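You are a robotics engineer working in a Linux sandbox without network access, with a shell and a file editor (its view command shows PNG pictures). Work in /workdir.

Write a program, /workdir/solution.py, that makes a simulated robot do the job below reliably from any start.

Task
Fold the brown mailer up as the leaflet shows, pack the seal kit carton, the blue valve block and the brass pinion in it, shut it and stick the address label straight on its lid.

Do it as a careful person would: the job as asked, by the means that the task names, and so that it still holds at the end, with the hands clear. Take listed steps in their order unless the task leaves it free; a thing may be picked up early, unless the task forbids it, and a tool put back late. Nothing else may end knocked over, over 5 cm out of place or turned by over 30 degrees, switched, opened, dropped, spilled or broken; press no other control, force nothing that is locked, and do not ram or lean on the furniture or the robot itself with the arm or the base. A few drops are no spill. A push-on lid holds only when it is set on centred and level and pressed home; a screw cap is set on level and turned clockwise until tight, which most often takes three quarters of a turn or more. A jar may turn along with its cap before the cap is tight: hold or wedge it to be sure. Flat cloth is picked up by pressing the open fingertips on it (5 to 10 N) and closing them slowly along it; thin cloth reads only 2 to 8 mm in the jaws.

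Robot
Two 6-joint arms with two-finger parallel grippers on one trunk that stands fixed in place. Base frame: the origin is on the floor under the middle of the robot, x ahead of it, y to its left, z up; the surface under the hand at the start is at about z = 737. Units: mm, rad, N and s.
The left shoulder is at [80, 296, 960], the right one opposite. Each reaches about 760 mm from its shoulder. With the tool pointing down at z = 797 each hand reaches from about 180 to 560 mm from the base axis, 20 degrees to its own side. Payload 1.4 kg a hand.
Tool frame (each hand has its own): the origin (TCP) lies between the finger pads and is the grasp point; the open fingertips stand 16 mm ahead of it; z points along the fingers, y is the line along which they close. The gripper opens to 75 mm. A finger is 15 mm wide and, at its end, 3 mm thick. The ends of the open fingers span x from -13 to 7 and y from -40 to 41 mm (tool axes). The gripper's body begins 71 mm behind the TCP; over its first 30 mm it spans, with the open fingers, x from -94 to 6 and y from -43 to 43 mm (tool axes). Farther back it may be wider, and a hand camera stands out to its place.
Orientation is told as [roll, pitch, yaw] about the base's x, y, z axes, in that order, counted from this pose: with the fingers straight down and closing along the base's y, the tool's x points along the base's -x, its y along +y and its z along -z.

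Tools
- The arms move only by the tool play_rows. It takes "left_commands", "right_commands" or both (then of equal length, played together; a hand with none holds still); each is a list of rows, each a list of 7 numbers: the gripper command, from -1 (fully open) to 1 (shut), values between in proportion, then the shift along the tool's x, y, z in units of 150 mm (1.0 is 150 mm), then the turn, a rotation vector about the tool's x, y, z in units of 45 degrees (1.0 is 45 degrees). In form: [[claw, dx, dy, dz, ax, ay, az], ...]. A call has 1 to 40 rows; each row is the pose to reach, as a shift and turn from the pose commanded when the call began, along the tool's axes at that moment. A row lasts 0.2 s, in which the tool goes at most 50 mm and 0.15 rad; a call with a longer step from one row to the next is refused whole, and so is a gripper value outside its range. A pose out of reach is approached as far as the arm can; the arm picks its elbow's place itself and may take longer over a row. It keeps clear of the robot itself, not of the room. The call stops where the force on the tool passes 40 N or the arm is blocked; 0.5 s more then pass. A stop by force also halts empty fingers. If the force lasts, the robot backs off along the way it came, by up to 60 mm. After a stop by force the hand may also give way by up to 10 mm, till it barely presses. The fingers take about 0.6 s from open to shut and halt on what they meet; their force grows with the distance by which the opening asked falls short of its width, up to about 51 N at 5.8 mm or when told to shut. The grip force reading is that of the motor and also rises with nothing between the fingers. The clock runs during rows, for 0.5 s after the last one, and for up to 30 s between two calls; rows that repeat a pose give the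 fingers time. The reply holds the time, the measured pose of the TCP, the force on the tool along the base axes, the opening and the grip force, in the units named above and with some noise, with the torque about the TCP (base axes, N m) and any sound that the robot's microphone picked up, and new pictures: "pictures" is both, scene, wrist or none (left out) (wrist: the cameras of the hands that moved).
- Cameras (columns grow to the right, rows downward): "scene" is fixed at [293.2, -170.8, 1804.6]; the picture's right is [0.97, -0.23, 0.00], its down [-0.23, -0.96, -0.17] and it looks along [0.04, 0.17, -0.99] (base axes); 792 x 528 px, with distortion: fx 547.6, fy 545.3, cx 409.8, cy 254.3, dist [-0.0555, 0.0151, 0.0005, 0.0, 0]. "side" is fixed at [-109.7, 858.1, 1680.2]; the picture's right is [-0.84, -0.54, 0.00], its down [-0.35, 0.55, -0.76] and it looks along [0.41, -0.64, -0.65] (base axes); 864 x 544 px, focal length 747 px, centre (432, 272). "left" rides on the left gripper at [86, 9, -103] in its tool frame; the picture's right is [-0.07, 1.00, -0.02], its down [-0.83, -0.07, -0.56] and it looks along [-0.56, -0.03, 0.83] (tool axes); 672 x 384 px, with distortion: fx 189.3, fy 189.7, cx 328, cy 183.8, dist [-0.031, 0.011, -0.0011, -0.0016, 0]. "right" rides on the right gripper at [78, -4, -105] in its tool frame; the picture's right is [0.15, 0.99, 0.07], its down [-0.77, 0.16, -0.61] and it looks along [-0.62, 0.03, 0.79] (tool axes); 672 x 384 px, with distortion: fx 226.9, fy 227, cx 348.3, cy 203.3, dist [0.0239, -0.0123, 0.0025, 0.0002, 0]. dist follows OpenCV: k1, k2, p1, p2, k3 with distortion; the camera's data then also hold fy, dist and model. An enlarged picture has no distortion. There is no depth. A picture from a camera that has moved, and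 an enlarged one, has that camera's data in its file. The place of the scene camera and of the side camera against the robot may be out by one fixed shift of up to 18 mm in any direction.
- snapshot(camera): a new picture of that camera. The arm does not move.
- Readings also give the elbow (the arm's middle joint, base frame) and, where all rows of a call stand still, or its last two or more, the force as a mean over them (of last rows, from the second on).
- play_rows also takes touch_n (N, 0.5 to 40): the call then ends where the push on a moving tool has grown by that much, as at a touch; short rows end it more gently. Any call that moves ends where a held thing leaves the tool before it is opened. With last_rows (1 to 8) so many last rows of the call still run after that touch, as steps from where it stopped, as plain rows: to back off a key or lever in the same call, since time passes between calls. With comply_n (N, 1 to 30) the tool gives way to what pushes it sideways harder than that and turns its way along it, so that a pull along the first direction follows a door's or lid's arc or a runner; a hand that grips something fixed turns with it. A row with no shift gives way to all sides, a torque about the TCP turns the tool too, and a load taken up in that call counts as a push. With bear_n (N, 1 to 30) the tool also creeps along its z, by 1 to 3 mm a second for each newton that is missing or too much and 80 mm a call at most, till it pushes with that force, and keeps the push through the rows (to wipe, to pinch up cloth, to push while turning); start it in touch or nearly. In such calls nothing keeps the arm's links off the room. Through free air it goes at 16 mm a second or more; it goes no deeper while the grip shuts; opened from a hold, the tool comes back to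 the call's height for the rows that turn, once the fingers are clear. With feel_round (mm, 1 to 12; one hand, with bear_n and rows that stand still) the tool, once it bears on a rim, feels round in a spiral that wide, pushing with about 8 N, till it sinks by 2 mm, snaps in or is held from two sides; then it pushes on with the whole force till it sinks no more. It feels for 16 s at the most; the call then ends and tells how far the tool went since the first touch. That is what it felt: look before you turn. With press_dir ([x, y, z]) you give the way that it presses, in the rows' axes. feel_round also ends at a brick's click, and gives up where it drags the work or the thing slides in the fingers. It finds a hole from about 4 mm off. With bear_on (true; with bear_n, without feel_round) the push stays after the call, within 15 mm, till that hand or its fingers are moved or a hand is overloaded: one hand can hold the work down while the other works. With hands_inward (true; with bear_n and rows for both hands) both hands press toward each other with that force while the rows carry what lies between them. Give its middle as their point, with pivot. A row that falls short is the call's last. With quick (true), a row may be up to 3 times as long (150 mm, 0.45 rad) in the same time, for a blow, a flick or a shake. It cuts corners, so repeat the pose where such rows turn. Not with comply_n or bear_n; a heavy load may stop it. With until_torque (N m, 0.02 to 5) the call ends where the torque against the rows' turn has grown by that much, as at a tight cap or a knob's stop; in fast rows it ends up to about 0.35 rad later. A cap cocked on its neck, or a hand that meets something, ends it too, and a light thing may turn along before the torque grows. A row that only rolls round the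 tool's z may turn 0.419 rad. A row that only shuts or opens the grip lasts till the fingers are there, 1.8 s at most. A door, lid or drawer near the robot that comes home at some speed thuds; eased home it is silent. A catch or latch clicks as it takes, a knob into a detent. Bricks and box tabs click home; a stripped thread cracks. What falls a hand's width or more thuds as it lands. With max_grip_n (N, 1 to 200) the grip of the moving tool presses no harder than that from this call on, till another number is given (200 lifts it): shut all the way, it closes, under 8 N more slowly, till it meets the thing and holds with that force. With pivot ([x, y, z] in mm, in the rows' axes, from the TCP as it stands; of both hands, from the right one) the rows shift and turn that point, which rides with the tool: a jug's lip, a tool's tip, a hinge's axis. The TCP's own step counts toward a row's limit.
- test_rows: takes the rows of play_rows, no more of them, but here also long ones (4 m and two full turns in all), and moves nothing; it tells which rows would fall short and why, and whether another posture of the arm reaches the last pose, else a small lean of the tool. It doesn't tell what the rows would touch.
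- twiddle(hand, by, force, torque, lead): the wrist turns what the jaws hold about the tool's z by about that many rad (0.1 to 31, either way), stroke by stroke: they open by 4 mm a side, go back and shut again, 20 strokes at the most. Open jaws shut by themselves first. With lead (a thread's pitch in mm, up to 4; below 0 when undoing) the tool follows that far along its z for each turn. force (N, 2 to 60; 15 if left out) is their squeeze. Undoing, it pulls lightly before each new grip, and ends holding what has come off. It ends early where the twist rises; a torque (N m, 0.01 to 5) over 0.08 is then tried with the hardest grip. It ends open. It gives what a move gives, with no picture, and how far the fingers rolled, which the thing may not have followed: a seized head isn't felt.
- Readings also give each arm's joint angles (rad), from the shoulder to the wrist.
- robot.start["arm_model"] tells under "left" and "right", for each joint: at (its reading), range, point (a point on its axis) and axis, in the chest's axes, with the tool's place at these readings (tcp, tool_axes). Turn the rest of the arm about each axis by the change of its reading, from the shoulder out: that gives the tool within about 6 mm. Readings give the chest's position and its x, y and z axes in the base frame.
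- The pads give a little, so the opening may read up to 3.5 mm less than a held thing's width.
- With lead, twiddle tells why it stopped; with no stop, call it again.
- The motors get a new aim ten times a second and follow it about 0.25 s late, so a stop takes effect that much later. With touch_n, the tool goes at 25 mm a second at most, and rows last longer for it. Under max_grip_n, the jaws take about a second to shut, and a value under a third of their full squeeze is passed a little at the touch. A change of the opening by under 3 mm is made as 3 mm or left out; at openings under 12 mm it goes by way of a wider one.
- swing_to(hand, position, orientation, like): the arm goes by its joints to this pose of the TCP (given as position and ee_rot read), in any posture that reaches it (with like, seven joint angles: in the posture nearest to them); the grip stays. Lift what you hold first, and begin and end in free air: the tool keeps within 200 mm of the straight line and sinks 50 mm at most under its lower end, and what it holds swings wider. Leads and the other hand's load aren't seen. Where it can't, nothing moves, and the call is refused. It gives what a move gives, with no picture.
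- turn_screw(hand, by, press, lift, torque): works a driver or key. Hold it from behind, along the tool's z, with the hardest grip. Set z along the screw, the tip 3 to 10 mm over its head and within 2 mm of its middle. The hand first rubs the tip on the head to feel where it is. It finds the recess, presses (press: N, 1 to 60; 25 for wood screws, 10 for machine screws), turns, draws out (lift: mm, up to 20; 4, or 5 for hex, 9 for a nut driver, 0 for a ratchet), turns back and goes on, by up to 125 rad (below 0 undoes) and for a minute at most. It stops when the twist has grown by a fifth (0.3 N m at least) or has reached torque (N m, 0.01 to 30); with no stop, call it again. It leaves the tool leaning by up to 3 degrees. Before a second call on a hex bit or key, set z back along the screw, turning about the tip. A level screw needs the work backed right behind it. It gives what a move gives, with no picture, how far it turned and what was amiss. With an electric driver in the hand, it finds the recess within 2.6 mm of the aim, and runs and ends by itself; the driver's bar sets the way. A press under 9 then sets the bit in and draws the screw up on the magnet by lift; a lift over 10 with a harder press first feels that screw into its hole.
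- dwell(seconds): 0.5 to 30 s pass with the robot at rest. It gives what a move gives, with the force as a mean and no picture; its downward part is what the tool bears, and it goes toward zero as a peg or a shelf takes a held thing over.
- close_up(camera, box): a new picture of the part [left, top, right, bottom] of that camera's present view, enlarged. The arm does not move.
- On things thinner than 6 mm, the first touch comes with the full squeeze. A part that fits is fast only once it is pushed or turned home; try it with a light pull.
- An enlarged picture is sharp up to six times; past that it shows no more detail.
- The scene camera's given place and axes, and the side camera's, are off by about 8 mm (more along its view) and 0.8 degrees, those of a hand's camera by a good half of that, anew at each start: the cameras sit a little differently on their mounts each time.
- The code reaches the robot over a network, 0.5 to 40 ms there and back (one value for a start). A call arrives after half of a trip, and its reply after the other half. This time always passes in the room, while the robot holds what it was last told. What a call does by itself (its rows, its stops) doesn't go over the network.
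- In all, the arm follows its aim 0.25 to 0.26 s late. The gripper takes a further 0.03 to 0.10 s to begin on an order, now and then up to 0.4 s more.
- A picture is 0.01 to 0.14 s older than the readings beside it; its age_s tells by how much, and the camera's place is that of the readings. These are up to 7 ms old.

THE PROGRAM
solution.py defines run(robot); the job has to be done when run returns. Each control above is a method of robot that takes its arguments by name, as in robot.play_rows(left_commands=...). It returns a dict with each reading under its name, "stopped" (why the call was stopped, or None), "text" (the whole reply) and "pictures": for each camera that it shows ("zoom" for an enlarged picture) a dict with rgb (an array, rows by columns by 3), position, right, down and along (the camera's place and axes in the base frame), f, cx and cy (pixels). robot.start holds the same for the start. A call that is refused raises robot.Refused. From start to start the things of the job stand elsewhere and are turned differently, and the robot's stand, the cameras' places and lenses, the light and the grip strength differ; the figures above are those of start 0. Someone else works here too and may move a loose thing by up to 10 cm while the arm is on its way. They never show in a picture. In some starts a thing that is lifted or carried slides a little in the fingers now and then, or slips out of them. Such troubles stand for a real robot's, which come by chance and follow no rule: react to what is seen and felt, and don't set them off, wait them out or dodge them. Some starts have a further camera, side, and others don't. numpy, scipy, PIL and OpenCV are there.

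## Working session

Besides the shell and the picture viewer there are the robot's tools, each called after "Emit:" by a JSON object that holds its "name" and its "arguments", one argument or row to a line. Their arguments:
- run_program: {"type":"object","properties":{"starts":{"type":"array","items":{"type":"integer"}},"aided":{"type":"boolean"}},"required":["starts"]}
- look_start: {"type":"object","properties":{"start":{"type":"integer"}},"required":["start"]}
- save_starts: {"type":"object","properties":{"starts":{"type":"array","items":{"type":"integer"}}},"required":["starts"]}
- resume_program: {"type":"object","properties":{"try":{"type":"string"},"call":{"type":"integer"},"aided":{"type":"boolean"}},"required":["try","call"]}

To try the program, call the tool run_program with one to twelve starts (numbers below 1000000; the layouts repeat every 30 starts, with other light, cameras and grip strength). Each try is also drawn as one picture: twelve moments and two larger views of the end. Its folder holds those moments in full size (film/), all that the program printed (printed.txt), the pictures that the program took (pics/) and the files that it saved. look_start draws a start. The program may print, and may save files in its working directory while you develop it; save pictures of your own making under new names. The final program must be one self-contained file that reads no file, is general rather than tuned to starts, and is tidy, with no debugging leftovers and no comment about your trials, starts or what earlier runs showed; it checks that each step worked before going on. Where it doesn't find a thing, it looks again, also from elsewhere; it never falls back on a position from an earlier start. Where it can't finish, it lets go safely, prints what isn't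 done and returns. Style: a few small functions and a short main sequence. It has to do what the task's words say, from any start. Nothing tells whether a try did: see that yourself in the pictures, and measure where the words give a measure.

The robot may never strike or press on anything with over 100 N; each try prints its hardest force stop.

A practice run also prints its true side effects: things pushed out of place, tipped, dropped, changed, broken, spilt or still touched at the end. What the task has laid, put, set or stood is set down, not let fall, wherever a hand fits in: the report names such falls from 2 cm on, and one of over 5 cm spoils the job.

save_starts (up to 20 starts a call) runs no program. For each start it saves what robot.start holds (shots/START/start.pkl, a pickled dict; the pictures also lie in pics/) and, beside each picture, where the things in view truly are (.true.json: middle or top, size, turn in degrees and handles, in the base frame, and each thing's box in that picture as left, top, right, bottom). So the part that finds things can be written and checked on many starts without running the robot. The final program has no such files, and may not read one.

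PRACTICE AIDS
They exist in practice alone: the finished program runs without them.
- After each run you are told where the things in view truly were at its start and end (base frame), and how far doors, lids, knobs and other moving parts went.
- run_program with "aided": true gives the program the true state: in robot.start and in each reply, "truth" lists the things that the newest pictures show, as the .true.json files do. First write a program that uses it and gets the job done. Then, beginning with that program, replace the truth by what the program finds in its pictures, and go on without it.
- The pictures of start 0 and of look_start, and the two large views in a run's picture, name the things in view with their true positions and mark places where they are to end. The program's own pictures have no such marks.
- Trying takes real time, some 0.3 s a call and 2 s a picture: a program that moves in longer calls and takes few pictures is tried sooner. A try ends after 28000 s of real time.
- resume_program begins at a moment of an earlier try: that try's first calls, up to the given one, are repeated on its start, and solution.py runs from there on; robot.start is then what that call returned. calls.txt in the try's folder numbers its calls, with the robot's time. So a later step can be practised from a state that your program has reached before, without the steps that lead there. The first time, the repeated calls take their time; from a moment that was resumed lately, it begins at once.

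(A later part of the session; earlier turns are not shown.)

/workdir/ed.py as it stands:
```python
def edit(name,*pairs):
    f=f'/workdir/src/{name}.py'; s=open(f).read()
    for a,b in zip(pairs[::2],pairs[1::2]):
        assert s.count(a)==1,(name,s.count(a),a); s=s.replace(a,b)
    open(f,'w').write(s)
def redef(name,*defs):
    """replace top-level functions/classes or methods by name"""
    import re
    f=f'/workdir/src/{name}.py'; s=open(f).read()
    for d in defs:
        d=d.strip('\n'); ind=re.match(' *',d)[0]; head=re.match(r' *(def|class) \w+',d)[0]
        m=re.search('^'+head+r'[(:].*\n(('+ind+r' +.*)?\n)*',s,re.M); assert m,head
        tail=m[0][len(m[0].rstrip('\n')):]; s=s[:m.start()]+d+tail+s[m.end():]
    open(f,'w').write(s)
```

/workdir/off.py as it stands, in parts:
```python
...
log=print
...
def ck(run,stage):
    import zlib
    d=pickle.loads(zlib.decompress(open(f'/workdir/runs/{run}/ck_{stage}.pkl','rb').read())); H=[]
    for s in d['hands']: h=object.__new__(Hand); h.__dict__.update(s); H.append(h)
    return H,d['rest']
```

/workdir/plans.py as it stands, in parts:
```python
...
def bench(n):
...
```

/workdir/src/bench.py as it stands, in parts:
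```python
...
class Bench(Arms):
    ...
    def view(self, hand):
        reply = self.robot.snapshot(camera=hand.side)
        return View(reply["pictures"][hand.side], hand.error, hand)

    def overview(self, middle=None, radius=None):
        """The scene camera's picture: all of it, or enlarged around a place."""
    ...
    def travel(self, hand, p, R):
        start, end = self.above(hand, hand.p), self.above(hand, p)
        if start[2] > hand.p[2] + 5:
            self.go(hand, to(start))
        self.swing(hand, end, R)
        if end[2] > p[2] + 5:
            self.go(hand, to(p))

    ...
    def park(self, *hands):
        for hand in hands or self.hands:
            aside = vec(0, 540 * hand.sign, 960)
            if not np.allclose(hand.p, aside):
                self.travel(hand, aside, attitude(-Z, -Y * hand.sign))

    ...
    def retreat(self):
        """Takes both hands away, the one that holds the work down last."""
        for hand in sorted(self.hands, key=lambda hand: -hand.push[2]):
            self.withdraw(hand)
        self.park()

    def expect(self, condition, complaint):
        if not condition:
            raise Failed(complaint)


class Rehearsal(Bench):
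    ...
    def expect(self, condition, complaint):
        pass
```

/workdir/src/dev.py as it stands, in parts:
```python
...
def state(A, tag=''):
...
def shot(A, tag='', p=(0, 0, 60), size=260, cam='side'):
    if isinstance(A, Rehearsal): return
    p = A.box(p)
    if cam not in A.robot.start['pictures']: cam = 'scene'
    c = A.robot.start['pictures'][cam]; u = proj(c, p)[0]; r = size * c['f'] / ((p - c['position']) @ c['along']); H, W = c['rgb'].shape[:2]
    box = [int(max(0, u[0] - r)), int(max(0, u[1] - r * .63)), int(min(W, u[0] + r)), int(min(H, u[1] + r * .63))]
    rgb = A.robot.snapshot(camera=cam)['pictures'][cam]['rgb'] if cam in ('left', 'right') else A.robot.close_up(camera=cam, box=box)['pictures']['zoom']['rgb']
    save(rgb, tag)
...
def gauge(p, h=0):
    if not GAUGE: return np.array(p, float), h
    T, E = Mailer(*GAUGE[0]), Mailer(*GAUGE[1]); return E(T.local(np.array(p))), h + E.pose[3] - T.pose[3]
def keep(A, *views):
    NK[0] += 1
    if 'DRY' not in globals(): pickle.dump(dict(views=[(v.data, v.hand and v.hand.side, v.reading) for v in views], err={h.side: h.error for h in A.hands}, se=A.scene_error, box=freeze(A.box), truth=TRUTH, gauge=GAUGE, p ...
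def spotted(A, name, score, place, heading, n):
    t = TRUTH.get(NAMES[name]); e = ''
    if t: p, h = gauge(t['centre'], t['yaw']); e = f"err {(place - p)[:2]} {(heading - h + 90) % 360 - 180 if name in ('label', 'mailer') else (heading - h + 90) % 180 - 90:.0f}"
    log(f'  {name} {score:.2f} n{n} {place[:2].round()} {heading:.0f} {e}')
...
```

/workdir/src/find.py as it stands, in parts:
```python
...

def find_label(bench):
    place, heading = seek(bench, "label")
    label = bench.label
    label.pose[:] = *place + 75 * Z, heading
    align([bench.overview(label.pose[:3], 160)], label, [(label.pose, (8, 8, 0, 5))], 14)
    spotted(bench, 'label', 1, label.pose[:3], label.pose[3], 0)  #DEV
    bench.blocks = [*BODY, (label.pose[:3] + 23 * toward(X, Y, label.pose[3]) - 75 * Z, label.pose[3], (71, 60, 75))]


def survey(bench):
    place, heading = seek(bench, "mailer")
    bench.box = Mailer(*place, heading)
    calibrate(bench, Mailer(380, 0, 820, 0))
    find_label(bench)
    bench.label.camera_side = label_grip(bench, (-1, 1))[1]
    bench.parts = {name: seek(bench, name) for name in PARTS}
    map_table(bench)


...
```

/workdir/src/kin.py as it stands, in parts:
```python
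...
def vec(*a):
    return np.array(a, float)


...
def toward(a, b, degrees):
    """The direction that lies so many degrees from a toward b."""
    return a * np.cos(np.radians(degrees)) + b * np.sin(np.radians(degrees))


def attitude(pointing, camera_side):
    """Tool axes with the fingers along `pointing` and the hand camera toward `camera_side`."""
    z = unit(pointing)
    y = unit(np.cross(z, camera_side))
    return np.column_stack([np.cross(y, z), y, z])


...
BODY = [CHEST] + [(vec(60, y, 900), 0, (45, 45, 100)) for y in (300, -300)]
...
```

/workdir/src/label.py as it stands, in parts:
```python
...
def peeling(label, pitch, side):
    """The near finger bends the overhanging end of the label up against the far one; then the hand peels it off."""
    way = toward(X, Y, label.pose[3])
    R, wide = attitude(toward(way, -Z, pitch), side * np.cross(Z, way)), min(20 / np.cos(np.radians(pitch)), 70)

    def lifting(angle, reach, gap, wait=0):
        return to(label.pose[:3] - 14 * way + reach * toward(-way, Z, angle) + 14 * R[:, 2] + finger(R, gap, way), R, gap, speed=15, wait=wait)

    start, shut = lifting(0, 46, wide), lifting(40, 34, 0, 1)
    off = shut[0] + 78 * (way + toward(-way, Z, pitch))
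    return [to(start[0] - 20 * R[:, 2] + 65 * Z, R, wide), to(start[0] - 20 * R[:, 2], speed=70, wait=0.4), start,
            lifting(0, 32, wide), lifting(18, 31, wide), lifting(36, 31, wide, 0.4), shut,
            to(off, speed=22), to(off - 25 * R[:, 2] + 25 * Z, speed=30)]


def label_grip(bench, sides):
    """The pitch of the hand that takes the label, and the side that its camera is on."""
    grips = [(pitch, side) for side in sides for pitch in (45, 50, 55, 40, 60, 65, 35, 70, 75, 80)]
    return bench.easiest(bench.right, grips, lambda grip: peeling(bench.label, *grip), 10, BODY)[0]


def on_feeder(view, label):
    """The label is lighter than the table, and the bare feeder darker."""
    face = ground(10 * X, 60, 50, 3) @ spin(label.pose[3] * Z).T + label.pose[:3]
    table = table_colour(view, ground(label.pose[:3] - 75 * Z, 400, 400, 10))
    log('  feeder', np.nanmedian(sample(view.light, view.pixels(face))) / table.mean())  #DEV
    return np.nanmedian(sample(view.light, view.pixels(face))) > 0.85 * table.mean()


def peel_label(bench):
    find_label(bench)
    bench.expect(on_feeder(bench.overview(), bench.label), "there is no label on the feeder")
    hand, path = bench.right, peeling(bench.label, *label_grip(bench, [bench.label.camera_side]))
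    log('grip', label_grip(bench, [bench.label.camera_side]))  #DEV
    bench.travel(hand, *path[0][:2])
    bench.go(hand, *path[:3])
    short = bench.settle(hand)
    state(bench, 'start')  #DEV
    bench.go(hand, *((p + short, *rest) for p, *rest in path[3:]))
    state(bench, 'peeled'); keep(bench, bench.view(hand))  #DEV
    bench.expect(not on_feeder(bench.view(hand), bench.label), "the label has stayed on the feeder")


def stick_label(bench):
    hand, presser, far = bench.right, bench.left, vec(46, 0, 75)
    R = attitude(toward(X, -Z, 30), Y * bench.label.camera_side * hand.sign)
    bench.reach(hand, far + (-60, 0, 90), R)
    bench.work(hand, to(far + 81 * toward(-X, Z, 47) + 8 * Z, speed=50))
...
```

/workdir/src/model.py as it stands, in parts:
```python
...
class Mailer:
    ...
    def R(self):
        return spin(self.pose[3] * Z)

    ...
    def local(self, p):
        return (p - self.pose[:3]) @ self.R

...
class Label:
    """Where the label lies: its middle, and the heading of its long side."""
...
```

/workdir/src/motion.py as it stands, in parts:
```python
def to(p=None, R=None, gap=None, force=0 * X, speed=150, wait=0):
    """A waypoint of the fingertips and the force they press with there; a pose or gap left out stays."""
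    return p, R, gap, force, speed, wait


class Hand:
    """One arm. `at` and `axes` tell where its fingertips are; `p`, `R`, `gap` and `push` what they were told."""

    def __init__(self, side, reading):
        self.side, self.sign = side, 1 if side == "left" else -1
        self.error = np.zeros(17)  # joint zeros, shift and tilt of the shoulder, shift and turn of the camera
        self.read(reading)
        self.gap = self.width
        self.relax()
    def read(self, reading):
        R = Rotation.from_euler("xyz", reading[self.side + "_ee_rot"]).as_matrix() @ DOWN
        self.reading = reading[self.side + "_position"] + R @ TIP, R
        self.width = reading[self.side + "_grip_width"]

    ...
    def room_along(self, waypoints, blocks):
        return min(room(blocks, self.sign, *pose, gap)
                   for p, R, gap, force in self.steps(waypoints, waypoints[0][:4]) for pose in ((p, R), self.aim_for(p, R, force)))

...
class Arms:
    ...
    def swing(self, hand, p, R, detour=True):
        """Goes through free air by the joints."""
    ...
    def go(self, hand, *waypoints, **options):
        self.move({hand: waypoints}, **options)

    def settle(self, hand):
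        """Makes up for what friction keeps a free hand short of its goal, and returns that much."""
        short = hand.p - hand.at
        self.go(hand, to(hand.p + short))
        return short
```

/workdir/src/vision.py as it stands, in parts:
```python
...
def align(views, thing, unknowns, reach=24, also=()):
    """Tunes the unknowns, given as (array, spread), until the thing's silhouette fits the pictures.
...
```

```bash
cd /workdir && cat > /tmp/e.py <<'EOF'
exec(open('/workdir/ed.py').read())
edit('label', "min(20 / np.cos(np.radians(pitch)), 70)", "min(20 / np.cos(np.radians(pitch)), 75)",
 "+ 14 * R[:, 2] + finger", "- 10 * R[:, 2] / R[2, 2] + finger",
 "lifting(0, 46, wide), lifting(40", "lifting(0, 42, wide), lifting(40")
redef('label', '''
def peel_label(bench):
    find_label(bench)
    hand, label = bench.right, bench.label
    bench.expect(on_feeder(bench.overview(), label), "there is no label on the feeder")
    grip = label_grip(bench, [label.camera_side])
    log('grip', grip)  #DEV
    bench.travel(hand, *peeling(label, *grip)[0][:2])
    fit_label(bench.view(hand), label)
    keep(bench, bench.view(hand)); spotted(bench, 'label', 1, label.pose[:3], label.pose[3], -1)  #DEV
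    path = peeling(label, *grip)
    bench.go(hand, *path[:3])
    short = bench.settle(hand)
    state(bench, 'start')  #DEV
    bench.go(hand, *((p + short, *rest) for p, *rest in path[3:]))
    state(bench, 'peeled')  #DEV
    bench.expect(not on_feeder(bench.view(hand), label), "the label has stayed on the feeder")
''')
edit('find', '''def find_label(bench):''', '''def fit_label(view, label):
    """Fits the label's outline to a picture, from several headings."""
    tries = [Label(*label.pose + (0, 0, 0, turn)) for turn in (0, -12, 12, -24, 24)]
    label.pose = max(tries, key=lambda each: align([view], each, [(each.pose, (8, 8, 0, 5))], 14)).pose


def find_label(bench):''',
"    align([bench.overview(label.pose[:3], 160)], label, [(label.pose, (8, 8, 0, 5))], 14)\n", "    fit_label(bench.overview(label.pose[:3], 160), label)\n")
EOF
python3 /tmp/e.py; cat > exp/peel.py <<'EOF'
def inhand(A):
    h = A.right; t = TRUTH['address label']; p, _ = gauge(t['centre'])
    log('VERDICT in hand', (p - h.at) @ h.axes, t['yaw'] + 90, t['tilt'])
def probe(A):
    A.park(); peel_label(A); h = A.right; inhand(A)
    A.swing(h, vec(380, -100, 900), attitude(toward(X, -Z, 30), Y * A.label.camera_side)); A.robot.snapshot(camera='scene'); inhand(A)
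    shot(A, 'held', A.box.local(h.at + 20 * X), 100, 'scene')
STAGES = STAGES[:1] + [('label', probe)]
EOF
./mk exp/peel.py; cat > t.py <<'EOF'
exec(open('off.py').read())
L=pickle.load(open('labels.pkl','rb'))
H,rest=ck('075_start66','label'); h=H[1]; h.error[:]=0
b=object.__new__(Bench); b.right=h
for l in L:
    b.label=Label(l[1],l[2],815,l[3]) ; g=label_grip(b,(-1,1)); print(int(l[0]),np.round(l[1:]).astype(int),g,round(h.room_along(peeling(b.label,*g),BODY)),end='; ')
EOF
python3 t.py
```

```text
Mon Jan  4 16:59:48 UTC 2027
0 [ 371 -345    6] (60, -1) 15; 1 [ 404 -449    4] (45, 1) 31; 2 [ 367 -453   29] (45, 1) 17; 3 [ 455 -440   -1] (45, -1) 12; 4 [ 542 -454  -50] (45, -1) 54; 5 [ 471 -389   12] (45, 1) 37; 6 [ 246 -403  -18] (80, -1) 0; 6 [ 247 -403  -18] (80, -1) 0; 7 [ 365 -475  -24] (50, -1) 11; 8 [633 -50 -17] (35, -1) 14; 9 [ 687 -192   45] (35, 1) 18; 10 [ 619 -384   17] (45, 1) 47; 11 [ 557 -424    4] (45, -1) 13; 12 [ 471 -331    5] (45, -1) 18; 13 [ 695 -192   40] (40, 1) 13; 14 [ 494 -359   38] (45, 1) 46; 15 [ 349 -419   19] (45, 1) 14; 16 [ 348 -360   27] (45, 1) 12; 17 [ 443 -427  -11] (45, -1) 17; 18 [ 443 -501  -42] (45, -1) 32; 19 [ 385 -507   19] (45, 1) 22; 20 [ 426 -537    2] (45, 1) 47; 21 [ 359 -210    6] (50, -1) 11; 22 [ 533 -412    2] (45, -1) 16; 23 [ 338 -362  -37] (45, -1) 11; 24 [ 339 -269   -6] (55, -1) 11; 25 [ 424 -456    1] (45, 1) 32; 26 [ 463 -495  -24] (45, -1) 28; 27 [ 273 -517    4] (45, 1) 11; 28 [ 338 -347  -13] (60, -1) 12; 29 [ 477 -460  -39] (45, -1) 38; 
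```

Emit:
{"name": "run_program", "arguments": {
  "starts": [6,66,0,15,68],
  "aided": true
}}

```text
start 6: the program ran to its end; ended at 41 s after 49 calls; force stops 0; side effects: none; picture: runs/078_start6/film.png
truly, at the start (base frame, mm): brown mailer middle [317.0, 80.0, 739.0], turned -114.0 degrees; seal kit carton middle [449.0, 458.0, 746.0], turned 51.0 degrees; brown mailer inside top [321.0, 78.0, 741.0], turned -114.0 degrees; blue valve block middle [573.0, 240.0, 746.0], turned 172.0 degrees; brass pinion middle [368.0, 377.0, 746.0], turned -91.0 degrees; address label middle [247.0, -403.0, 813.0], turned -108.0 degrees; brown mailer right outer wall middle [258.0, -52.0, 739.0], turned to -0.0 degrees (shut 90.0, open 0.0); brown mailer right wall top middle [241.0, -89.0, 739.0], turned to 0.0 degrees (shut 90.0, open 0.0); brown mailer right inner wall middle [225.0, -124.0, 739.0], turned to 0.0 degrees (shut 90.0, open 0.0); brown mailer right back ear middle [354.0, -85.0, 739.0], turned to 0.0 degrees (shut 90.0, open 0.0); brown mailer right front ear middle [169.0, -1.0, 739.0], turned to -0.0 degrees (shut 90.0, open 0.0); brown mailer back wall middle [411.0, 38.0, 739.0], turned to -0.0 degrees (shut 90.0, open 0.0); brown mailer front wall middle [224.0, 122.0, 739.0], turned to 0.0 degrees (shut 90.0, open 0.0); brown mailer right lid wing middle [453.0, -118.0, 739.0], turned to 0.0 degrees (shut 90.0, open 0.0); brown mailer lid middle [504.0, -4.0, 739.0], turned to -0.0 degrees (shut 90.0, open 0.0); brown mailer left outer wall middle [377.0, 212.0, 739.0], turned to 0.0 degrees (shut 90.0, open 0.0)
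truly, at the end (base frame, mm): brown mailer middle [317.0, 80.0, 739.0], turned -114.0 degrees; seal kit carton middle [449.0, 458.0, 746.0], turned 51.0 degrees; brown mailer inside top [321.0, 78.0, 741.0], turned -114.0 degrees; blue valve block middle [573.0, 240.0, 746.0], turned 172.0 degrees; brass pinion middle [368.0, 377.0, 746.0], turned -91.0 degrees; address label middle [247.0, -403.0, 813.0], turned -108.0 degrees; label feeder middle [280.0, -413.0, 775.0], turned -108.0 degrees; brown mailer right inner wall middle [225.0, -124.0, 739.0], turned to 0.0 degrees (shut 90.0, open 0.0); brown mailer right wall top middle [241.0, -89.0, 739.0], turned to 0.0 degrees (shut 90.0, open 0.0); brown mailer right back ear middle [354.0, -85.0, 739.0], turned to 0.0 degrees (shut 90.0, open 0.0); brown mailer right outer wall middle [258.0, -52.0, 739.0], turned to -0.0 degrees (shut 90.0, open 0.0); brown mailer right lid wing middle [453.0, -118.0, 739.0], turned to 0.0 degrees (shut 90.0, open 0.0); brown mailer right front ear middle [169.0, -1.0, 739.0], turned to -0.0 degrees (shut 90.0, open 0.0)
truly, parts that move: brown mailer right outer wall turns from 90 (shut) to 0 (open) degrees: -0 at the start, -0 to -0 on the way, -0 at the end; brown mailer right wall top turns from 90 (shut) to 0 (open) degrees: 0 at the start, 0 to 0 on the way, 0 at the end; brown mailer right inner wall turns from 90 (shut) to 0 (open) degrees: 0 at the start, 0 to 0 on the way, 0 at the end; brown mailer right back ear turns from 90 (shut) to 0 (open) degrees: 0 at the start, 0 to 0 on the way, 0 at the end; brown mailer right front ear turns from 90 (shut) to 0 (open) degrees: -0 at the start, -0 to -0 on the way, -0 at the end; brown mailer back wall turns from 90 (shut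) to 0 (open) degrees: -0 at the start, -0 to -0 on the way, -0 at the end; brown mailer front wall turns from 90 (shut) to 0 (open) degrees: 0 at the start, 0 to 0 on the way, 0 at the end; brown mailer right lid wing turns from 90 (shut) to 0 (open) degrees: 0 at the start, 0 to 0 on the way, 0 at the end

start 66: the program ran to its end; ended at 43 s after 50 calls; force stops 0; side effects: none; picture: runs/078_start66/film.png
truly, at the start (base frame, mm): brown mailer middle [317.0, 80.0, 739.0], turned -114.0 degrees; seal kit carton middle [450.0, 458.0, 746.0], turned 51.0 degrees; brown mailer inside top [321.0, 78.0, 741.0], turned -114.0 degrees; blue valve block middle [573.0, 240.0, 746.0], turned 172.0 degrees; brass pinion middle [368.0, 377.0, 746.0], turned -91.0 degrees; address label middle [246.0, -403.0, 813.0], turned -108.0 degrees; brown mailer right outer wall middle [258.0, -52.0, 739.0], turned to -0.0 degrees (shut 90.0, open 0.0); brown mailer right wall top middle [241.0, -89.0, 739.0], turned to 0.0 degrees (shut 90.0, open 0.0); brown mailer right front ear middle [169.0, -1.0, 739.0], turned to -0.0 degrees (shut 90.0, open 0.0); brown mailer right back ear middle [354.0, -85.0, 739.0], turned to 0.0 degrees (shut 90.0, open 0.0); brown mailer right inner wall middle [225.0, -124.0, 739.0], turned to 0.0 degrees (shut 90.0, open 0.0); brown mailer front wall middle [224.0, 122.0, 739.0], turned to 0.0 degrees (shut 90.0, open 0.0); brown mailer back wall middle [411.0, 37.0, 739.0], turned to -0.0 degrees (shut 90.0, open 0.0); brown mailer left front ear middle [280.0, 245.0, 739.0], turned to -0.0 degrees (shut 90.0, open 0.0); brown mailer left outer wall middle [377.0, 212.0, 739.0], turned to 0.0 degrees (shut 90.0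, open 0.0); brown mailer left wall top middle [393.0, 248.0, 739.0], turned to 0.0 degrees (shut 90.0, open 0.0)
truly, at the end (base frame, mm): brown mailer middle [317.0, 80.0, 739.0], turned -114.0 degrees; seal kit carton middle [450.0, 458.0, 746.0], turned 51.0 degrees; brown mailer inside top [321.0, 78.0, 741.0], turned -114.0 degrees; blue valve block middle [573.0, 240.0, 746.0], turned 172.0 degrees; brass pinion middle [368.0, 377.0, 746.0], turned -91.0 degrees; address label middle [246.0, -403.0, 813.0], turned -108.0 degrees; label feeder middle [280.0, -414.0, 775.0], turned -108.0 degrees; brown mailer right inner wall middle [225.0, -124.0, 739.0], turned to 0.0 degrees (shut 90.0, open 0.0); brown mailer right wall top middle [241.0, -89.0, 739.0], turned to 0.0 degrees (shut 90.0, open 0.0); brown mailer right back ear middle [354.0, -85.0, 739.0], turned to 0.0 degrees (shut 90.0, open 0.0); brown mailer right outer wall middle [258.0, -52.0, 739.0], turned to -0.0 degrees (shut 90.0, open 0.0); brown mailer right lid wing middle [453.0, -118.0, 739.0], turned to 0.0 degrees (shut 90.0, open 0.0); brown mailer right front ear middle [169.0, -1.0, 739.0], turned to -0.0 degrees (shut 90.0, open 0.0)
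truly, parts that move: brown mailer right outer wall turns from 90 (shut) to 0 (open) degrees: -0 at the start, -0 to -0 on the way, -0 at the end; brown mailer right wall top turns from 90 (shut) to 0 (open) degrees: 0 at the start, 0 to 0 on the way, 0 at the end; brown mailer right front ear turns from 90 (shut) to 0 (open) degrees: -0 at the start, -0 to -0 on the way, -0 at the end; brown mailer right back ear turns from 90 (shut) to 0 (open) degrees: 0 at the start, 0 to 0 on the way, 0 at the end; brown mailer right inner wall turns from 90 (shut) to 0 (open) degrees: 0 at the start, 0 to 0 on the way, 0 at the end; brown mailer front wall turns from 90 (shut) to 0 (open) degrees: 0 at the start, 0 to 0 on the way, 0 at the end; brown mailer back wall turns from 90 (shut) to 0 (open) degrees: -0 at the start, -0 to -0 on the way, -0 at the end; brown mailer left front ear turns from 90 (shut) to 0 (open) degrees: -0 at the start, -0 to -0 on the way, -0 at the end

start 0: the program ran to its end; ended at 53 s after 52 calls; force stops 0; side effects: sp label is still touched; picture: runs/078_start0/film.png
truly, at the start (base frame, mm): brown mailer middle [382.0, 15.0, 739.0], turned -96.0 degrees; seal kit carton middle [328.0, 345.0, 746.0], turned 45.0 degrees; brown mailer inside top [386.0, 15.0, 740.0], turned -96.0 degrees; blue valve block middle [481.0, 296.0, 745.0], turned -13.0 degrees; brass pinion middle [250.0, 260.0, 745.0], turned 61.0 degrees; address label middle [371.0, -345.0, 812.0], turned -84.0 degrees; label feeder middle [406.0, -342.0, 775.0], turned -84.0 degrees; brown mailer left front ear middle [297.0, 161.0, 739.0], turned to -0.0 degrees (shut 90.0, open 0.0); brown mailer left inner wall middle [408.0, 238.0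, 739.0], turned to 0.0 degrees (shut 90.0, open 0.0); brown mailer left wall top middle [403.0, 199.0, 739.0], turned to 0.0 degrees (shut 90.0, open 0.0); brown mailer left outer wall middle [399.0, 160.0, 739.0], turned to 0.0 degrees (shut 90.0, open 0.0); brown mailer right inner wall middle [357.0, -207.0, 739.0], turned to 0.0 degrees (shut 90.0, open 0.0); brown mailer right wall top middle [362.0, -168.0, 739.0], turned to 0.0 degrees (shut 90.0, open 0.0); brown mailer front wall middle [280.0, 27.0, 739.0], turned to 0.0 degrees (shut 90.0, open 0.0); brown mailer left back ear middle [499.0, 138.0, 739.0], turned to 0.0 degrees (shut 90.0, open 0.0); brown mailer right outer wall middle [366.0, -129.0, 739.0], turned to -0.0 degrees (shut 90.0, open 0.0)
truly, at the end (base frame, mm): brown mailer middle [382.0, 15.0, 739.0], turned -96.0 degrees; seal kit carton middle [328.0, 345.0, 746.0], turned 45.0 degrees; brown mailer inside top [386.0, 15.0, 740.0], turned -96.0 degrees; blue valve block middle [481.0, 296.0, 745.0], turned -13.0 degrees; brass pinion middle [250.0, 260.0, 745.0], turned 61.0 degrees; address label middle [406.0, -104.0, 875.0], turned -90.0 degrees; brown mailer right outer wall middle [366.0, -129.0, 739.0], turned to -0.0 degrees (shut 90.0, open 0.0); brown mailer right wall top middle [362.0, -168.0, 739.0], turned to 0.0 degrees (shut 90.0, open 0.0); brown mailer right front ear middle [266.0, -107.0, 739.0], turned to -0.0 degrees (shut 90.0, open 0.0); brown mailer right inner wall middle [357.0, -207.0, 739.0], turned to 0.0 degrees (shut 90.0, open 0.0); brown mailer right back ear middle [468.0, -130.0, 739.0], turned to 0.0 degrees (shut 90.0, open 0.0); brown mailer front wall middle [280.0, 27.0, 739.0], turned to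 0.0 degrees (shut 90.0, open 0.0); brown mailer back wall middle [485.0, 4.0, 739.0], turned to -0.0 degrees (shut 90.0, open 0.0); brown mailer right lid wing middle [572.0, -131.0, 739.0], turned to 0.0 degrees (shut 90.0, open 0.0); label feeder middle [406.0, -342.0, 775.0], turned -84.0 degrees; brown mailer lid middle [586.0, -8.0, 739.0], turned to -0.0 degrees (shut 90.0, open 0.0)
truly, parts that move: brown mailer left front ear turns from 90 (shut) to 0 (open) degrees: -0 at the start, -0 to -0 on the way, -0 at the end; brown mailer left inner wall turns from 90 (shut) to 0 (open) degrees: 0 at the start, 0 to 0 on the way, 0 at the end; brown mailer left wall top turns from 90 (shut) to 0 (open) degrees: 0 at the start, 0 to 0 on the way, 0 at the end; brown mailer left outer wall turns from 90 (shut) to 0 (open) degrees: 0 at the start, 0 to 0 on the way, 0 at the end; brown mailer right inner wall turns from 90 (shut) to 0 (open) degrees: 0 at the start, 0 to 0 on the way, 0 at the end; brown mailer right wall top turns from 90 (shut) to 0 (open) degrees: 0 at the start, 0 to 0 on the way, 0 at the end; brown mailer front wall turns from 90 (shut) to 0 (open) degrees: 0 at the start, 0 to 0 on the way, 0 at the end; brown mailer left back ear turns from 90 (shut) to 0 (open) degrees: 0 at the start, 0 to 0 on the way, 0 at the end

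start 15: the program ran to its end; ended at 53 s after 52 calls; force stops 0; side effects: sp label is still touched; picture: runs/078_start15/film.png
truly, at the start (base frame, mm): brown mailer middle [370.0, 93.0, 742.0], turned -89.0 degrees; seal kit carton middle [642.0, 348.0, 748.0], turned 19.0 degrees; brown mailer inside top [374.0, 93.0, 743.0], turned -89.0 degrees; blue valve block middle [472.0, 306.0, 749.0], turned 133.0 degrees; brass pinion middle [411.0, 444.0, 748.0], turned -44.0 degrees; address label middle [349.0, -419.0, 815.0], turned -71.0 degrees; brown mailer right front ear middle [272.0, -45.0, 742.0], turned to -0.0 degrees (shut 90.0, open 0.0); brown mailer left front ear middle [265.0, 225.0, 742.0], turned to -0.0 degrees (shut 90.0, open 0.0); brown mailer left wall top middle [365.0, 277.0, 742.0], turned to 0.0 degrees (shut 90.0, open 0.0); brown mailer front wall middle [267.0, 90.0, 742.0], turned to 0.0 degrees (shut 90.0, open 0.0); brown mailer left inner wall middle [364.0, 317.0, 742.0], turned to 0.0 degrees (shut 90.0, open 0.0); brown mailer left outer wall middle [366.0, 237.0, 742.0], turned to 0.0 degrees (shut 90.0, open 0.0); brown mailer right outer wall middle [374.0, -52.0, 742.0], turned to -0.0 degrees (shut 90.0, open 0.0); brown mailer right wall top middle [375.0, -92.0, 742.0], turned to 0.0 degrees (shut 90.0, open 0.0); brown mailer right inner wall middle [376.0, -132.0, 742.0], turned to 0.0 degrees (shut 90.0, open 0.0); brown mailer left back ear middle [468.0, 230.0, 742.0], turned to 0.0 degrees (shut 90.0, open 0.0)
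truly, at the end (base frame, mm): brown mailer middle [370.0, 93.0, 742.0], turned -89.0 degrees; seal kit carton middle [642.0, 348.0, 748.0], turned 19.0 degrees; brown mailer inside top [374.0, 93.0, 743.0], turned -89.0 degrees; blue valve block middle [472.0, 306.0, 749.0], turned 133.0 degrees; brass pinion middle [411.0, 444.0, 748.0], turned -44.0 degrees; address label middle [412.0, -108.0, 876.0], turned -90.0 degrees; brown mailer right wall top middle [375.0, -92.0, 742.0], turned to 0.0 degrees (shut 90.0, open 0.0); brown mailer right inner wall middle [376.0, -132.0, 742.0], turned to 0.0 degrees (shut 90.0, open 0.0); brown mailer right outer wall middle [374.0, -52.0, 742.0], turned to -0.0 degrees (shut 90.0, open 0.0); brown mailer right front ear middle [272.0, -45.0, 742.0], turned to -0.0 degrees (shut 90.0, open 0.0); brown mailer right back ear middle [475.0, -40.0, 742.0], turned to 0.0 degrees (shut 90.0, open 0.0); brown mailer front wall middle [267.0, 90.0, 742.0], turned to 0.0 degrees (shut 90.0, open 0.0); brown mailer right lid wing middle [578.0, -27.0, 742.0], turned to 0.0 degrees (shut 90.0, open 0.0); brown mailer back wall middle [473.0, 95.0, 742.0], turned to -0.0 degrees (shut 90.0, open 0.0); label feeder middle [382.0, -408.0, 778.0], turned -71.0 degrees; brown mailer lid middle [575.0, 98.0, 742.0], turned to -0.0 degrees (shut 90.0, open 0.0)
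truly, parts that move: brown mailer right front ear turns from 90 (shut) to 0 (open) degrees: -0 at the start, -0 to -0 on the way, -0 at the end; brown mailer left front ear turns from 90 (shut) to 0 (open) degrees: -0 at the start, -0 to -0 on the way, -0 at the end; brown mailer left wall top turns from 90 (shut) to 0 (open) degrees: 0 at the start, 0 to 0 on the way, 0 at the end; brown mailer front wall turns from 90 (shut) to 0 (open) degrees: 0 at the start, 0 to 0 on the way, 0 at the end; brown mailer left inner wall turns from 90 (shut) to 0 (open) degrees: 0 at the start, 0 to 0 on the way, 0 at the end; brown mailer left outer wall turns from 90 (shut) to 0 (open) degrees: 0 at the start, 0 to 0 on the way, 0 at the end; brown mailer right outer wall turns from 90 (shut) to 0 (open) degrees: -0 at the start, -0 to -0 on the way, -0 at the end; brown mailer right wall top turns from 90 (shut) to 0 (open) degrees: 0 at the start, 0 to 0 on the way, 0 at the end

start 68: the program ran to its end; ended at 53 s after 52 calls; force stops 0; side effects: sp label is still touched; picture: runs/078_start68/film.png
truly, at the start (base frame, mm): brown mailer middle [347.0, 216.0, 741.0], turned -86.0 degrees; seal kit carton middle [601.0, 447.0, 747.0], turned 86.0 degrees; brown mailer inside top [351.0, 216.0, 742.0], turned -86.0 degrees; blue valve block middle [457.0, 568.0, 747.0], turned -110.0 degrees; brass pinion middle [258.0, 573.0, 747.0], turned 55.0 degrees; address label middle [633.0, -50.0, 814.0], turned -107.0 degrees; brown mailer left wall top middle [333.0, 400.0, 741.0], turned to 0.0 degrees (shut 90.0, open 0.0); brown mailer left inner wall middle [330.0, 439.0, 741.0], turned to 0.0 degrees (shut 90.0, open 0.0); brown mailer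 left outer wall middle [336.0, 360.0, 741.0], turned to 0.0 degrees (shut 90.0, open 0.0); brown mailer right front ear middle [255.0, 73.0, 741.0], turned to -0.0 degrees (shut 90.0, open 0.0); brown mailer right wall top middle [360.0, 31.0, 741.0], turned to 0.0 degrees (shut 90.0, open 0.0); brown mailer right inner wall middle [363.0, -8.0, 741.0], turned to 0.0 degrees (shut 90.0, open 0.0); brown mailer right outer wall middle [357.0, 71.0, 741.0], turned to -0.0 degrees (shut 90.0, open 0.0); brown mailer left front ear middle [235.0, 343.0, 741.0], turned to -0.0 degrees (shut 90.0, open 0.0); brown mailer left back ear middle [438.0, 358.0, 741.0], turned to 0.0 degrees (shut 90.0, open 0.0); brown mailer front wall middle [244.0, 208.0, 741.0], turned to 0.0 degrees (shut 90.0, open 0.0)
truly, at the end (base frame, mm): brown mailer middle [347.0, 216.0, 741.0], turned -86.0 degrees; seal kit carton middle [601.0, 447.0, 747.0], turned 86.0 degrees; brown mailer inside top [351.0, 216.0, 742.0], turned -86.0 degrees; blue valve block middle [457.0, 568.0, 747.0], turned -110.0 degrees; brass pinion middle [258.0, 573.0, 747.0], turned 55.0 degrees; address label middle [382.0, -99.0, 885.0], turned -90.0 degrees; brown mailer right inner wall middle [363.0, -8.0, 741.0], turned to 0.0 degrees (shut 90.0, open 0.0); brown mailer right wall top middle [360.0, 31.0, 741.0], turned to 0.0 degrees (shut 90.0, open 0.0); brown mailer right outer wall middle [357.0, 71.0, 741.0], turned to -0.0 degrees (shut 90.0, open 0.0); brown mailer right front ear middle [255.0, 73.0, 741.0], turned to -0.0 degrees (shut 90.0, open 0.0); brown mailer right back ear middle [458.0, 88.0, 741.0], turned to 0.0 degrees (shut 90.0, open 0.0); brown mailer right lid wing middle [560.0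, 106.0, 741.0], turned to 0.0 degrees (shut 90.0, open 0.0); label feeder middle [666.0, -60.0, 777.0], turned -107.0 degrees; brown mailer front wall middle [244.0, 208.0, 741.0], turned to 0.0 degrees (shut 90.0, open 0.0); brown mailer back wall middle [449.0, 223.0, 741.0], turned to -0.0 degrees (shut 90.0, open 0.0); brown mailer left front ear middle [235.0, 343.0, 741.0], turned to -0.0 degrees (shut 90.0, open 0.0)
truly, parts that move: brown mailer left wall top turns from 90 (shut) to 0 (open) degrees: 0 at the start, 0 to 0 on the way, 0 at the end; brown mailer left inner wall turns from 90 (shut) to 0 (open) degrees: 0 at the start, 0 to 0 on the way, 0 at the end; brown mailer left outer wall turns from 90 (shut) to 0 (open) degrees: 0 at the start, 0 to 0 on the way, 0 at the end; brown mailer right front ear turns from 90 (shut) to 0 (open) degrees: -0 at the start, -0 to -0 on the way, -0 at the end; brown mailer right wall top turns from 90 (shut) to 0 (open) degrees: 0 at the start, 0 to 0 on the way, 0 at the end; brown mailer right inner wall turns from 90 (shut) to 0 (open) degrees: 0 at the start, 0 to 0 on the way, 0 at the end; brown mailer right outer wall turns from 90 (shut) to 0 (open) degrees: -0 at the start, -0 to -0 on the way, -0 at the end; brown mailer left front ear turns from 90 (shut) to 0 (open) degrees: -0 at the start, -0 to -0 on the way, -0 at the end
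```

```bash
cd /workdir && for s in 6 66 0 15 68; do ./lg 078_start$s label end 190 | grep -v feeder | sed 's/ l=([^)]*)//'; done
```

```text
#### 078_start6
== label call 38
 label 0.72 n1 [249. -404.] -8 err [4.8 4.8] 11
 label 1.00 n0 [247. -405.] -19 err [2.6 4.1] 0
grip (80, 1)
 label 1.00 n-1 [247. -404.] -18 err [3. 5.1] 1
NOTE 11 15 right hand : row 11 (row 11: the arm would meet the robot's body; short by 5.0 mm and 0.0 rad)
NOTE 2 4 right hand : row 2 (row 2: the arm would meet the robot's body; short by 5.0 mm and 0.0 rad)
NOTE 2 2 right hand : row 2 (row 2: the arm would meet the robot's body; short by 6.0 mm and 0.0 rad)
NOTE 1 1 right hand : row 1 (row 1: the arm would meet the robot's body; short by 20.0 mm and 0.0 rad)
EXC Failed('a pose was out of reach') probe:1736 peel_label:1495 settle:268
[exc] 41 r=(113,-467,90 e 5,2,-36 w75 F21.0,12.8,-59.7 N2)
right hand out of reach, approached as far as the arm can: row 1 (row 1: the arm would meet the robot's body; short by 20.0 mm and 0.0 rad)
#### 078_start66
== label call 38
 label 0.74 n1 [247. -404.] -17 err [2.6 3.8] 2
 label 1.00 n0 [246. -406.] -18 err [2.2 2.4] 1
grip (80, 1)
 label 1.00 n-1 [249. -402.] -18 err [4.4 5.9] 1
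NOTE 11 15 right hand : row 11 (row 11: the arm would meet the robot's body; short by 4.0 mm and 0.0 rad)
NOTE 2 4 right hand : row 2 (row 2: the arm would meet the robot's body; short by 6.0 mm and 0.0 rad)
NOTE 1 2 right hand : row 1 (row 1: the arm would meet the robot's body; short by 3.0 mm and 0.0 rad)
NOTE 1 1 right hand : row 1 (row 1: the arm would meet the robot's body; short by 19.0 mm and 0.0 rad)
EXC Failed('a pose was out of reach') probe:1736 peel_label:1495 settle:268
[exc] 42 r=(113,-466,88 e 5,2,-33 w75 F19.1,11.8,-55.2 N1)
right hand out of reach, approached as far as the arm can: row 1 (row 1: the arm would meet the robot's body; short by 19.0 mm and 0.0 rad)
#### 078_start0
== label call 38
 label 0.77 n1 [372. -343.] 6 err [1.8 2.3] 1
 label 1.00 n0 [372. -344.] 6 err [2.6 0.6] 0
grip (60, -1)
 label 1.00 n-1 [373. -343.] 6 err [3.6 2.2] 1
[start] 40 r=(-2,-364,75 e -0,0,-1 w40 F1.6,-0.3,-2.2 N2)
[peeled] 52 r=(22,-357,198 e 0,-1,2 w0 F-0.9,0.2,1.3 N3) label=33,-356,168,-78,65
VERDICT in hand [2. 5.5 32.2] 6.0 65
VERDICT in hand [2.5 3.9 35.1] 0.0 39
#### 078_start15
== label call 38
 label 0.67 n1 [347. -416.] 40 err [-0.9 1.6] 21
 label 1.00 n0 [344. -415.] 19 err [-3.6 2. ] 0
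grip (50, 1)
 label 1.00 n-1 [346. -414.] 19 err [-1.8 3.6] 0
[start] 40 r=(-65,-520,74 e -1,1,-1 w32 F0.4,0.2,-0.8 N3)
[peeled] 51 r=(-52,-513,185 e 1,-1,3 w0 F-1.1,-0.5,1.9 N1) label=-33,-513,156,-71,56
VERDICT in hand [-5.3 -4.9 34.7] 20.0 56
VERDICT in hand [-4.4 -3.4 35.6] 0.0 37
#### 078_start68
== label call 38
 label 0.74 n1 [640. -53.] -17 err [-2.4 2. ] -0
 label 1.00 n0 [641. -54.] -17 err [-1.9 1.2] -1
grip (35, -1)
 label 1.00 n-1 [642. -48.] -17 err [-0.4 7.4] 0
[start] 42 r=(235,-265,75 e 1,-0,-2 w24 F1.0,-0.1,-0.7 N5)
[peeled] 52 r=(239,-267,163 e -1,1,6 w0 F-0.5,0.4,0.9 N3) label=262,-285,142,-111,44
VERDICT in hand [8.8 1.6 34.6] -17.0 44
VERDICT in hand [6.2 2. 14.8] 0.0 38
```

```bash
cd /workdir && cat > /tmp/e.py <<'EOF'
exec(open('/workdir/ed.py').read())
edit('label', "(45, 50, 55, 40, 60, 65, 35, 70, 75, 80)]", "(45, 50, 55, 40, 60, 65, 35, 70)]",
 "peeling(bench.label, *grip), 10, BODY)[0]", "peeling(bench.label, *grip), 10, BODY)",
 '''the label, and the side that its camera is on."""''', '''the label and the side that its camera is on; and the room that they leave it."""''',
 "lifting(0, 42, wide)", "lifting(0, 45, wide)")
redef('label', '''
def peel_label(bench):
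    find_label(bench)
    hand, label = bench.right, bench.label
    bench.expect(on_feeder(bench.overview(), label), "there is no label on the feeder")
    path = peeling(label, *label_grip(bench, [label.camera_side])[0])
    log('grip', label_grip(bench, [label.camera_side]))  #DEV
    bench.travel(hand, *path[0][:2])
    bench.go(hand, *path[:3])
    short = bench.settle(hand)
    state(bench, 'start')  #DEV
    bench.go(hand, *((p + short, *rest) for p, *rest in path[3:]))
    state(bench, 'peeled')  #DEV
    bench.expect(not on_feeder(bench.view(hand), label), "the label has stayed on the feeder")
''')
edit('label', "def on_feeder(view, label):", '''def nudge_feeder(bench):
    """Slides the feeder a little way off, so that a hand fits in between it and the robot."""
    hand, top = bench.right, bench.label.pose[:3] + 15 * toward(X, Y, bench.label.pose[3])
    bench.travel(hand, top + 60 * Z, attitude(-Z, Y))
    bench.go(hand, to(gap=0), *landing(top, 12))
    state(bench, 'nudge')  #DEV
    bench.go(hand, to(top + 42 * X, force=3 * X - 12 * Z, speed=60))
    state(bench, 'nudge')  #DEV
    bench.retreat()
    find_label(bench)


def on_feeder(view, label):''')
edit('find', "    bench.label.camera_side = label_grip(bench, (-1, 1))[1]\n", "    if label_grip(bench, (-1, 1))[1] < 5:\n        nudge_feeder(bench)\n    bench.label.camera_side = label_grip(bench, (-1, 1))[0][1]\n")
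edit('motion', "class Hand:", '''def landing(p, force):
    """Waypoints that set the fingertips down softly and then press."""
    return to(p + 12 * Z, speed=90), to(p - 8 * Z, speed=34), to(p, force=-force * Z)


class Hand:''')
EOF
python3 /tmp/e.py; ./mk exp/peel.py
```

```text
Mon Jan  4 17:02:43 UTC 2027
```

Emit:
{"name": "run_program", "arguments": {
  "starts": [6,66],
  "aided": true
}}

```text
start 6: the program ran to its end; ended at 54 s after 55 calls; force stops 0; side effects: none; picture: runs/079_start6/film.png
truly, at the start (base frame, mm): brown mailer middle [317.0, 80.0, 739.0], turned -114.0 degrees; seal kit carton middle [449.0, 458.0, 746.0], turned 51.0 degrees; brown mailer inside top [321.0, 78.0, 741.0], turned -114.0 degrees; blue valve block middle [573.0, 240.0, 746.0], turned 172.0 degrees; brass pinion middle [368.0, 377.0, 746.0], turned -91.0 degrees; address label middle [247.0, -403.0, 813.0], turned -108.0 degrees; brown mailer right outer wall middle [258.0, -52.0, 739.0], turned to -0.0 degrees (shut 90.0, open 0.0); brown mailer right wall top middle [241.0, -89.0, 739.0], turned to 0.0 degrees (shut 90.0, open 0.0); brown mailer right inner wall middle [225.0, -124.0, 739.0], turned to 0.0 degrees (shut 90.0, open 0.0); brown mailer right back ear middle [354.0, -85.0, 739.0], turned to 0.0 degrees (shut 90.0, open 0.0); brown mailer right front ear middle [169.0, -1.0, 739.0], turned to -0.0 degrees (shut 90.0, open 0.0); brown mailer back wall middle [411.0, 38.0, 739.0], turned to -0.0 degrees (shut 90.0, open 0.0); brown mailer front wall middle [224.0, 122.0, 739.0], turned to 0.0 degrees (shut 90.0, open 0.0); brown mailer right lid wing middle [453.0, -118.0, 739.0], turned to 0.0 degrees (shut 90.0,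 open 0.0); brown mailer lid middle [504.0, -4.0, 739.0], turned to -0.0 degrees (shut 90.0, open 0.0); brown mailer left outer wall middle [377.0, 212.0, 739.0], turned to 0.0 degrees (shut 90.0, open 0.0)
truly, at the end (base frame, mm): brown mailer middle [317.0, 80.0, 739.0], turned -114.0 degrees; seal kit carton middle [449.0, 458.0, 746.0], turned 51.0 degrees; brown mailer inside top [321.0, 78.0, 741.0], turned -114.0 degrees; blue valve block middle [573.0, 240.0, 746.0], turned 172.0 degrees; brass pinion middle [368.0, 377.0, 746.0], turned -91.0 degrees; address label middle [247.0, -403.0, 813.0], turned -108.0 degrees; label feeder middle [280.0, -413.0, 775.0], turned -108.0 degrees; brown mailer right inner wall middle [225.0, -124.0, 739.0], turned to 0.0 degrees (shut 90.0, open 0.0); brown mailer right wall top middle [241.0, -89.0, 739.0], turned to 0.0 degrees (shut 90.0, open 0.0); brown mailer right back ear middle [354.0, -85.0, 739.0], turned to 0.0 degrees (shut 90.0, open 0.0); brown mailer right outer wall middle [258.0, -52.0, 739.0], turned to -0.0 degrees (shut 90.0, open 0.0); brown mailer right lid wing middle [453.0, -118.0, 739.0], turned to 0.0 degrees (shut 90.0, open 0.0); brown mailer right front ear middle [169.0, -1.0, 739.0], turned to -0.0 degrees (shut 90.0, open 0.0)
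truly, parts that move: brown mailer right outer wall turns from 90 (shut) to 0 (open) degrees: -0 at the start, -0 to -0 on the way, -0 at the end; brown mailer right wall top turns from 90 (shut) to 0 (open) degrees: 0 at the start, 0 to 0 on the way, 0 at the end; brown mailer right inner wall turns from 90 (shut) to 0 (open) degrees: 0 at the start, 0 to 0 on the way, 0 at the end; brown mailer right back ear turns from 90 (shut) to 0 (open) degrees: 0 at the start, 0 to 0 on the way, 0 at the end; brown mailer right front ear turns from 90 (shut) to 0 (open) degrees: -0 at the start, -0 to -0 on the way, -0 at the end; brown mailer back wall turns from 90 (shut) to 0 (open) degrees: -0 at the start, -0 to -0 on the way, -0 at the end; brown mailer front wall turns from 90 (shut) to 0 (open) degrees: 0 at the start, 0 to 0 on the way, 0 at the end; brown mailer right lid wing turns from 90 (shut) to 0 (open) degrees: 0 at the start, 0 to 0 on the way, 0 at the end

start 66: the program ran to its end; ended at 55 s after 55 calls; force stops 0; side effects: none; picture: runs/079_start66/film.png
truly, at the start (base frame, mm): brown mailer middle [317.0, 80.0, 739.0], turned -114.0 degrees; seal kit carton middle [450.0, 458.0, 746.0], turned 51.0 degrees; brown mailer inside top [321.0, 78.0, 741.0], turned -114.0 degrees; blue valve block middle [573.0, 240.0, 746.0], turned 172.0 degrees; brass pinion middle [368.0, 377.0, 746.0], turned -91.0 degrees; address label middle [246.0, -403.0, 813.0], turned -108.0 degrees; brown mailer right outer wall middle [258.0, -52.0, 739.0], turned to -0.0 degrees (shut 90.0, open 0.0); brown mailer right wall top middle [241.0, -89.0, 739.0], turned to 0.0 degrees (shut 90.0, open 0.0); brown mailer right front ear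 middle [169.0, -1.0, 739.0], turned to -0.0 degrees (shut 90.0, open 0.0); brown mailer right back ear middle [354.0, -85.0, 739.0], turned to 0.0 degrees (shut 90.0, open 0.0); brown mailer right inner wall middle [225.0, -124.0, 739.0], turned to 0.0 degrees (shut 90.0, open 0.0); brown mailer front wall middle [224.0, 122.0, 739.0], turned to 0.0 degrees (shut 90.0, open 0.0); brown mailer back wall middle [411.0, 37.0, 739.0], turned to -0.0 degrees (shut 90.0, open 0.0); brown mailer left front ear middle [280.0, 245.0, 739.0], turned to -0.0 degrees (shut 90.0, open 0.0); brown mailer left outer wall middle [377.0, 212.0, 739.0], turned to 0.0 degrees (shut 90.0, open 0.0); brown mailer left wall top middle [393.0, 248.0, 739.0], turned to 0.0 degrees (shut 90.0, open 0.0)
truly, at the end (base frame, mm): brown mailer middle [317.0, 80.0, 739.0], turned -114.0 degrees; seal kit carton middle [450.0, 458.0, 746.0], turned 51.0 degrees; brown mailer inside top [321.0, 78.0, 741.0], turned -114.0 degrees; blue valve block middle [573.0, 240.0, 746.0], turned 172.0 degrees; brass pinion middle [368.0, 377.0, 746.0], turned -91.0 degrees; address label middle [246.0, -403.0, 813.0], turned -108.0 degrees; label feeder middle [280.0, -414.0, 775.0], turned -108.0 degrees; brown mailer right inner wall middle [225.0, -124.0, 739.0], turned to 0.0 degrees (shut 90.0, open 0.0); brown mailer right wall top middle [241.0, -89.0, 739.0], turned to 0.0 degrees (shut 90.0, open 0.0); brown mailer right back ear middle [354.0, -85.0, 739.0], turned to 0.0 degrees (shut 90.0, open 0.0); brown mailer right outer wall middle [258.0, -52.0, 739.0], turned to -0.0 degrees (shut 90.0, open 0.0); brown mailer right lid wing middle [453.0, -118.0, 739.0], turned to 0.0 degrees (shut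 90.0, open 0.0); brown mailer right front ear middle [169.0, -1.0, 739.0], turned to -0.0 degrees (shut 90.0, open 0.0)
truly, parts that move: brown mailer right outer wall turns from 90 (shut) to 0 (open) degrees: -0 at the start, -0 to -0 on the way, -0 at the end; brown mailer right wall top turns from 90 (shut) to 0 (open) degrees: 0 at the start, 0 to 0 on the way, 0 at the end; brown mailer right front ear turns from 90 (shut) to 0 (open) degrees: -0 at the start, -0 to -0 on the way, -0 at the end; brown mailer right back ear turns from 90 (shut) to 0 (open) degrees: 0 at the start, 0 to 0 on the way, 0 at the end; brown mailer right inner wall turns from 90 (shut) to 0 (open) degrees: 0 at the start, 0 to 0 on the way, 0 at the end; brown mailer front wall turns from 90 (shut) to 0 (open) degrees: 0 at the start, 0 to 0 on the way, 0 at the end; brown mailer back wall turns from 90 (shut) to 0 (open) degrees: -0 at the start, -0 to -0 on the way, -0 at the end; brown mailer left front ear turns from 90 (shut) to 0 (open) degrees: -0 at the start, -0 to -0 on the way, -0 at the end
```

```bash
cd /workdir && for s in 6 66; do ./lg 079_start$s survey end 190 | grep -v 'feeder\|cal\|^ carton\|^ block\|^ pinion' | sed 's/ l=([^)]*)//'; done
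```

```text
#### 079_start6
 mailer 0.76 n1 [327. 80.] -25 err [9.8 0.4] -1
 label 0.74 n1 [248. -405.] -12 err [4. 4.6] 7
 label 1.00 n0 [247. -406.] -18 err [2.5 4.1] 1
[nudge] 35 r=(148,-465,74 e -0,2,1 w0 F0.4,0.6,-11.3 N9) box=317,80,739,-24,0
[nudge] 36 r=(156,-459,75 e 30,13,0 w0 F5.5,4.6,-14.7 N16)
NOTE 1 1 left hand : row 1 (row 1: joint 4 at its end (1 is at the shoulder); short by 10.0 mm and 0.0 rad)
 label 0.75 n1 [248. -405.] -12 err [4. 4.6] 7
 label 1.00 n0 [247. -406.] -18 err [2.5 4.2] 1
 label 0.74 n1 [248. -405.] -12 err [4. 4.6] 7
 label 1.00 n0 [247. -406.] -18 err [2.5 4.2] 1
grip ((70, 1), np.float64(-2.6925317759628626))
NOTE 8 16 stopped in row 8 (right hand): the arm was blocked (arm near the robot's body); the commanded pose is now the measured one
EXC Failed("stopped in row 8 (right hand): the arm was blocked (arm near the robot's body); the commanded pose is now the measured one probe:1752 peel_label:1510
[exc] 54 r=(100,-468,108 e 0,0,0 w59 F0.0,0.0,0.0 N3)

#### 079_start66
 mailer 0.68 n1 [327. 76.] -24 err [9.8 -4.4] 0
 label 0.73 n1 [247. -404.] -14 err [2.4 4.5] 5
 label 1.00 n0 [247. -406.] -19 err [2.1 2.5] -0
[nudge] 35 r=(148,-467,74 e -0,1,1 w0 F0.2,0.4,-10.9 N10) box=317,80,739,-24,0
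[nudge] 36 r=(151,-463,74 e 34,15,1 w0 F5.9,4.9,-14.7 N15)
NOTE 9 9 left hand : row 9 (row 9: joint 4 at its end (1 is at the shoulder); short by 3.0 mm and 0.0 rad)
 label 0.74 n1 [247. -404.] -14 err [2.4 4.5] 5
 label 1.00 n0 [246. -406.] -18 err [2. 2.5] 1
 label 0.74 n1 [247. -404.] -14 err [2.4 4.5] 5
 label 1.00 n0 [246. -406.] -18 err [2. 2.5] 1
grip ((70, 1), np.float64(-3.373161934803079))
NOTE 8 16 stopped in row 8 (right hand): the arm was blocked (arm near the robot's body); the commanded pose is now the measured one
EXC Failed("stopped in row 8 (right hand): the arm was blocked (arm near the robot's body); the commanded pose is now the measured one probe:1752 peel_label:1510
[exc] 55 r=(99,-471,114 e 0,0,0 w59 F0.0,0.0,0.0 N2)
```

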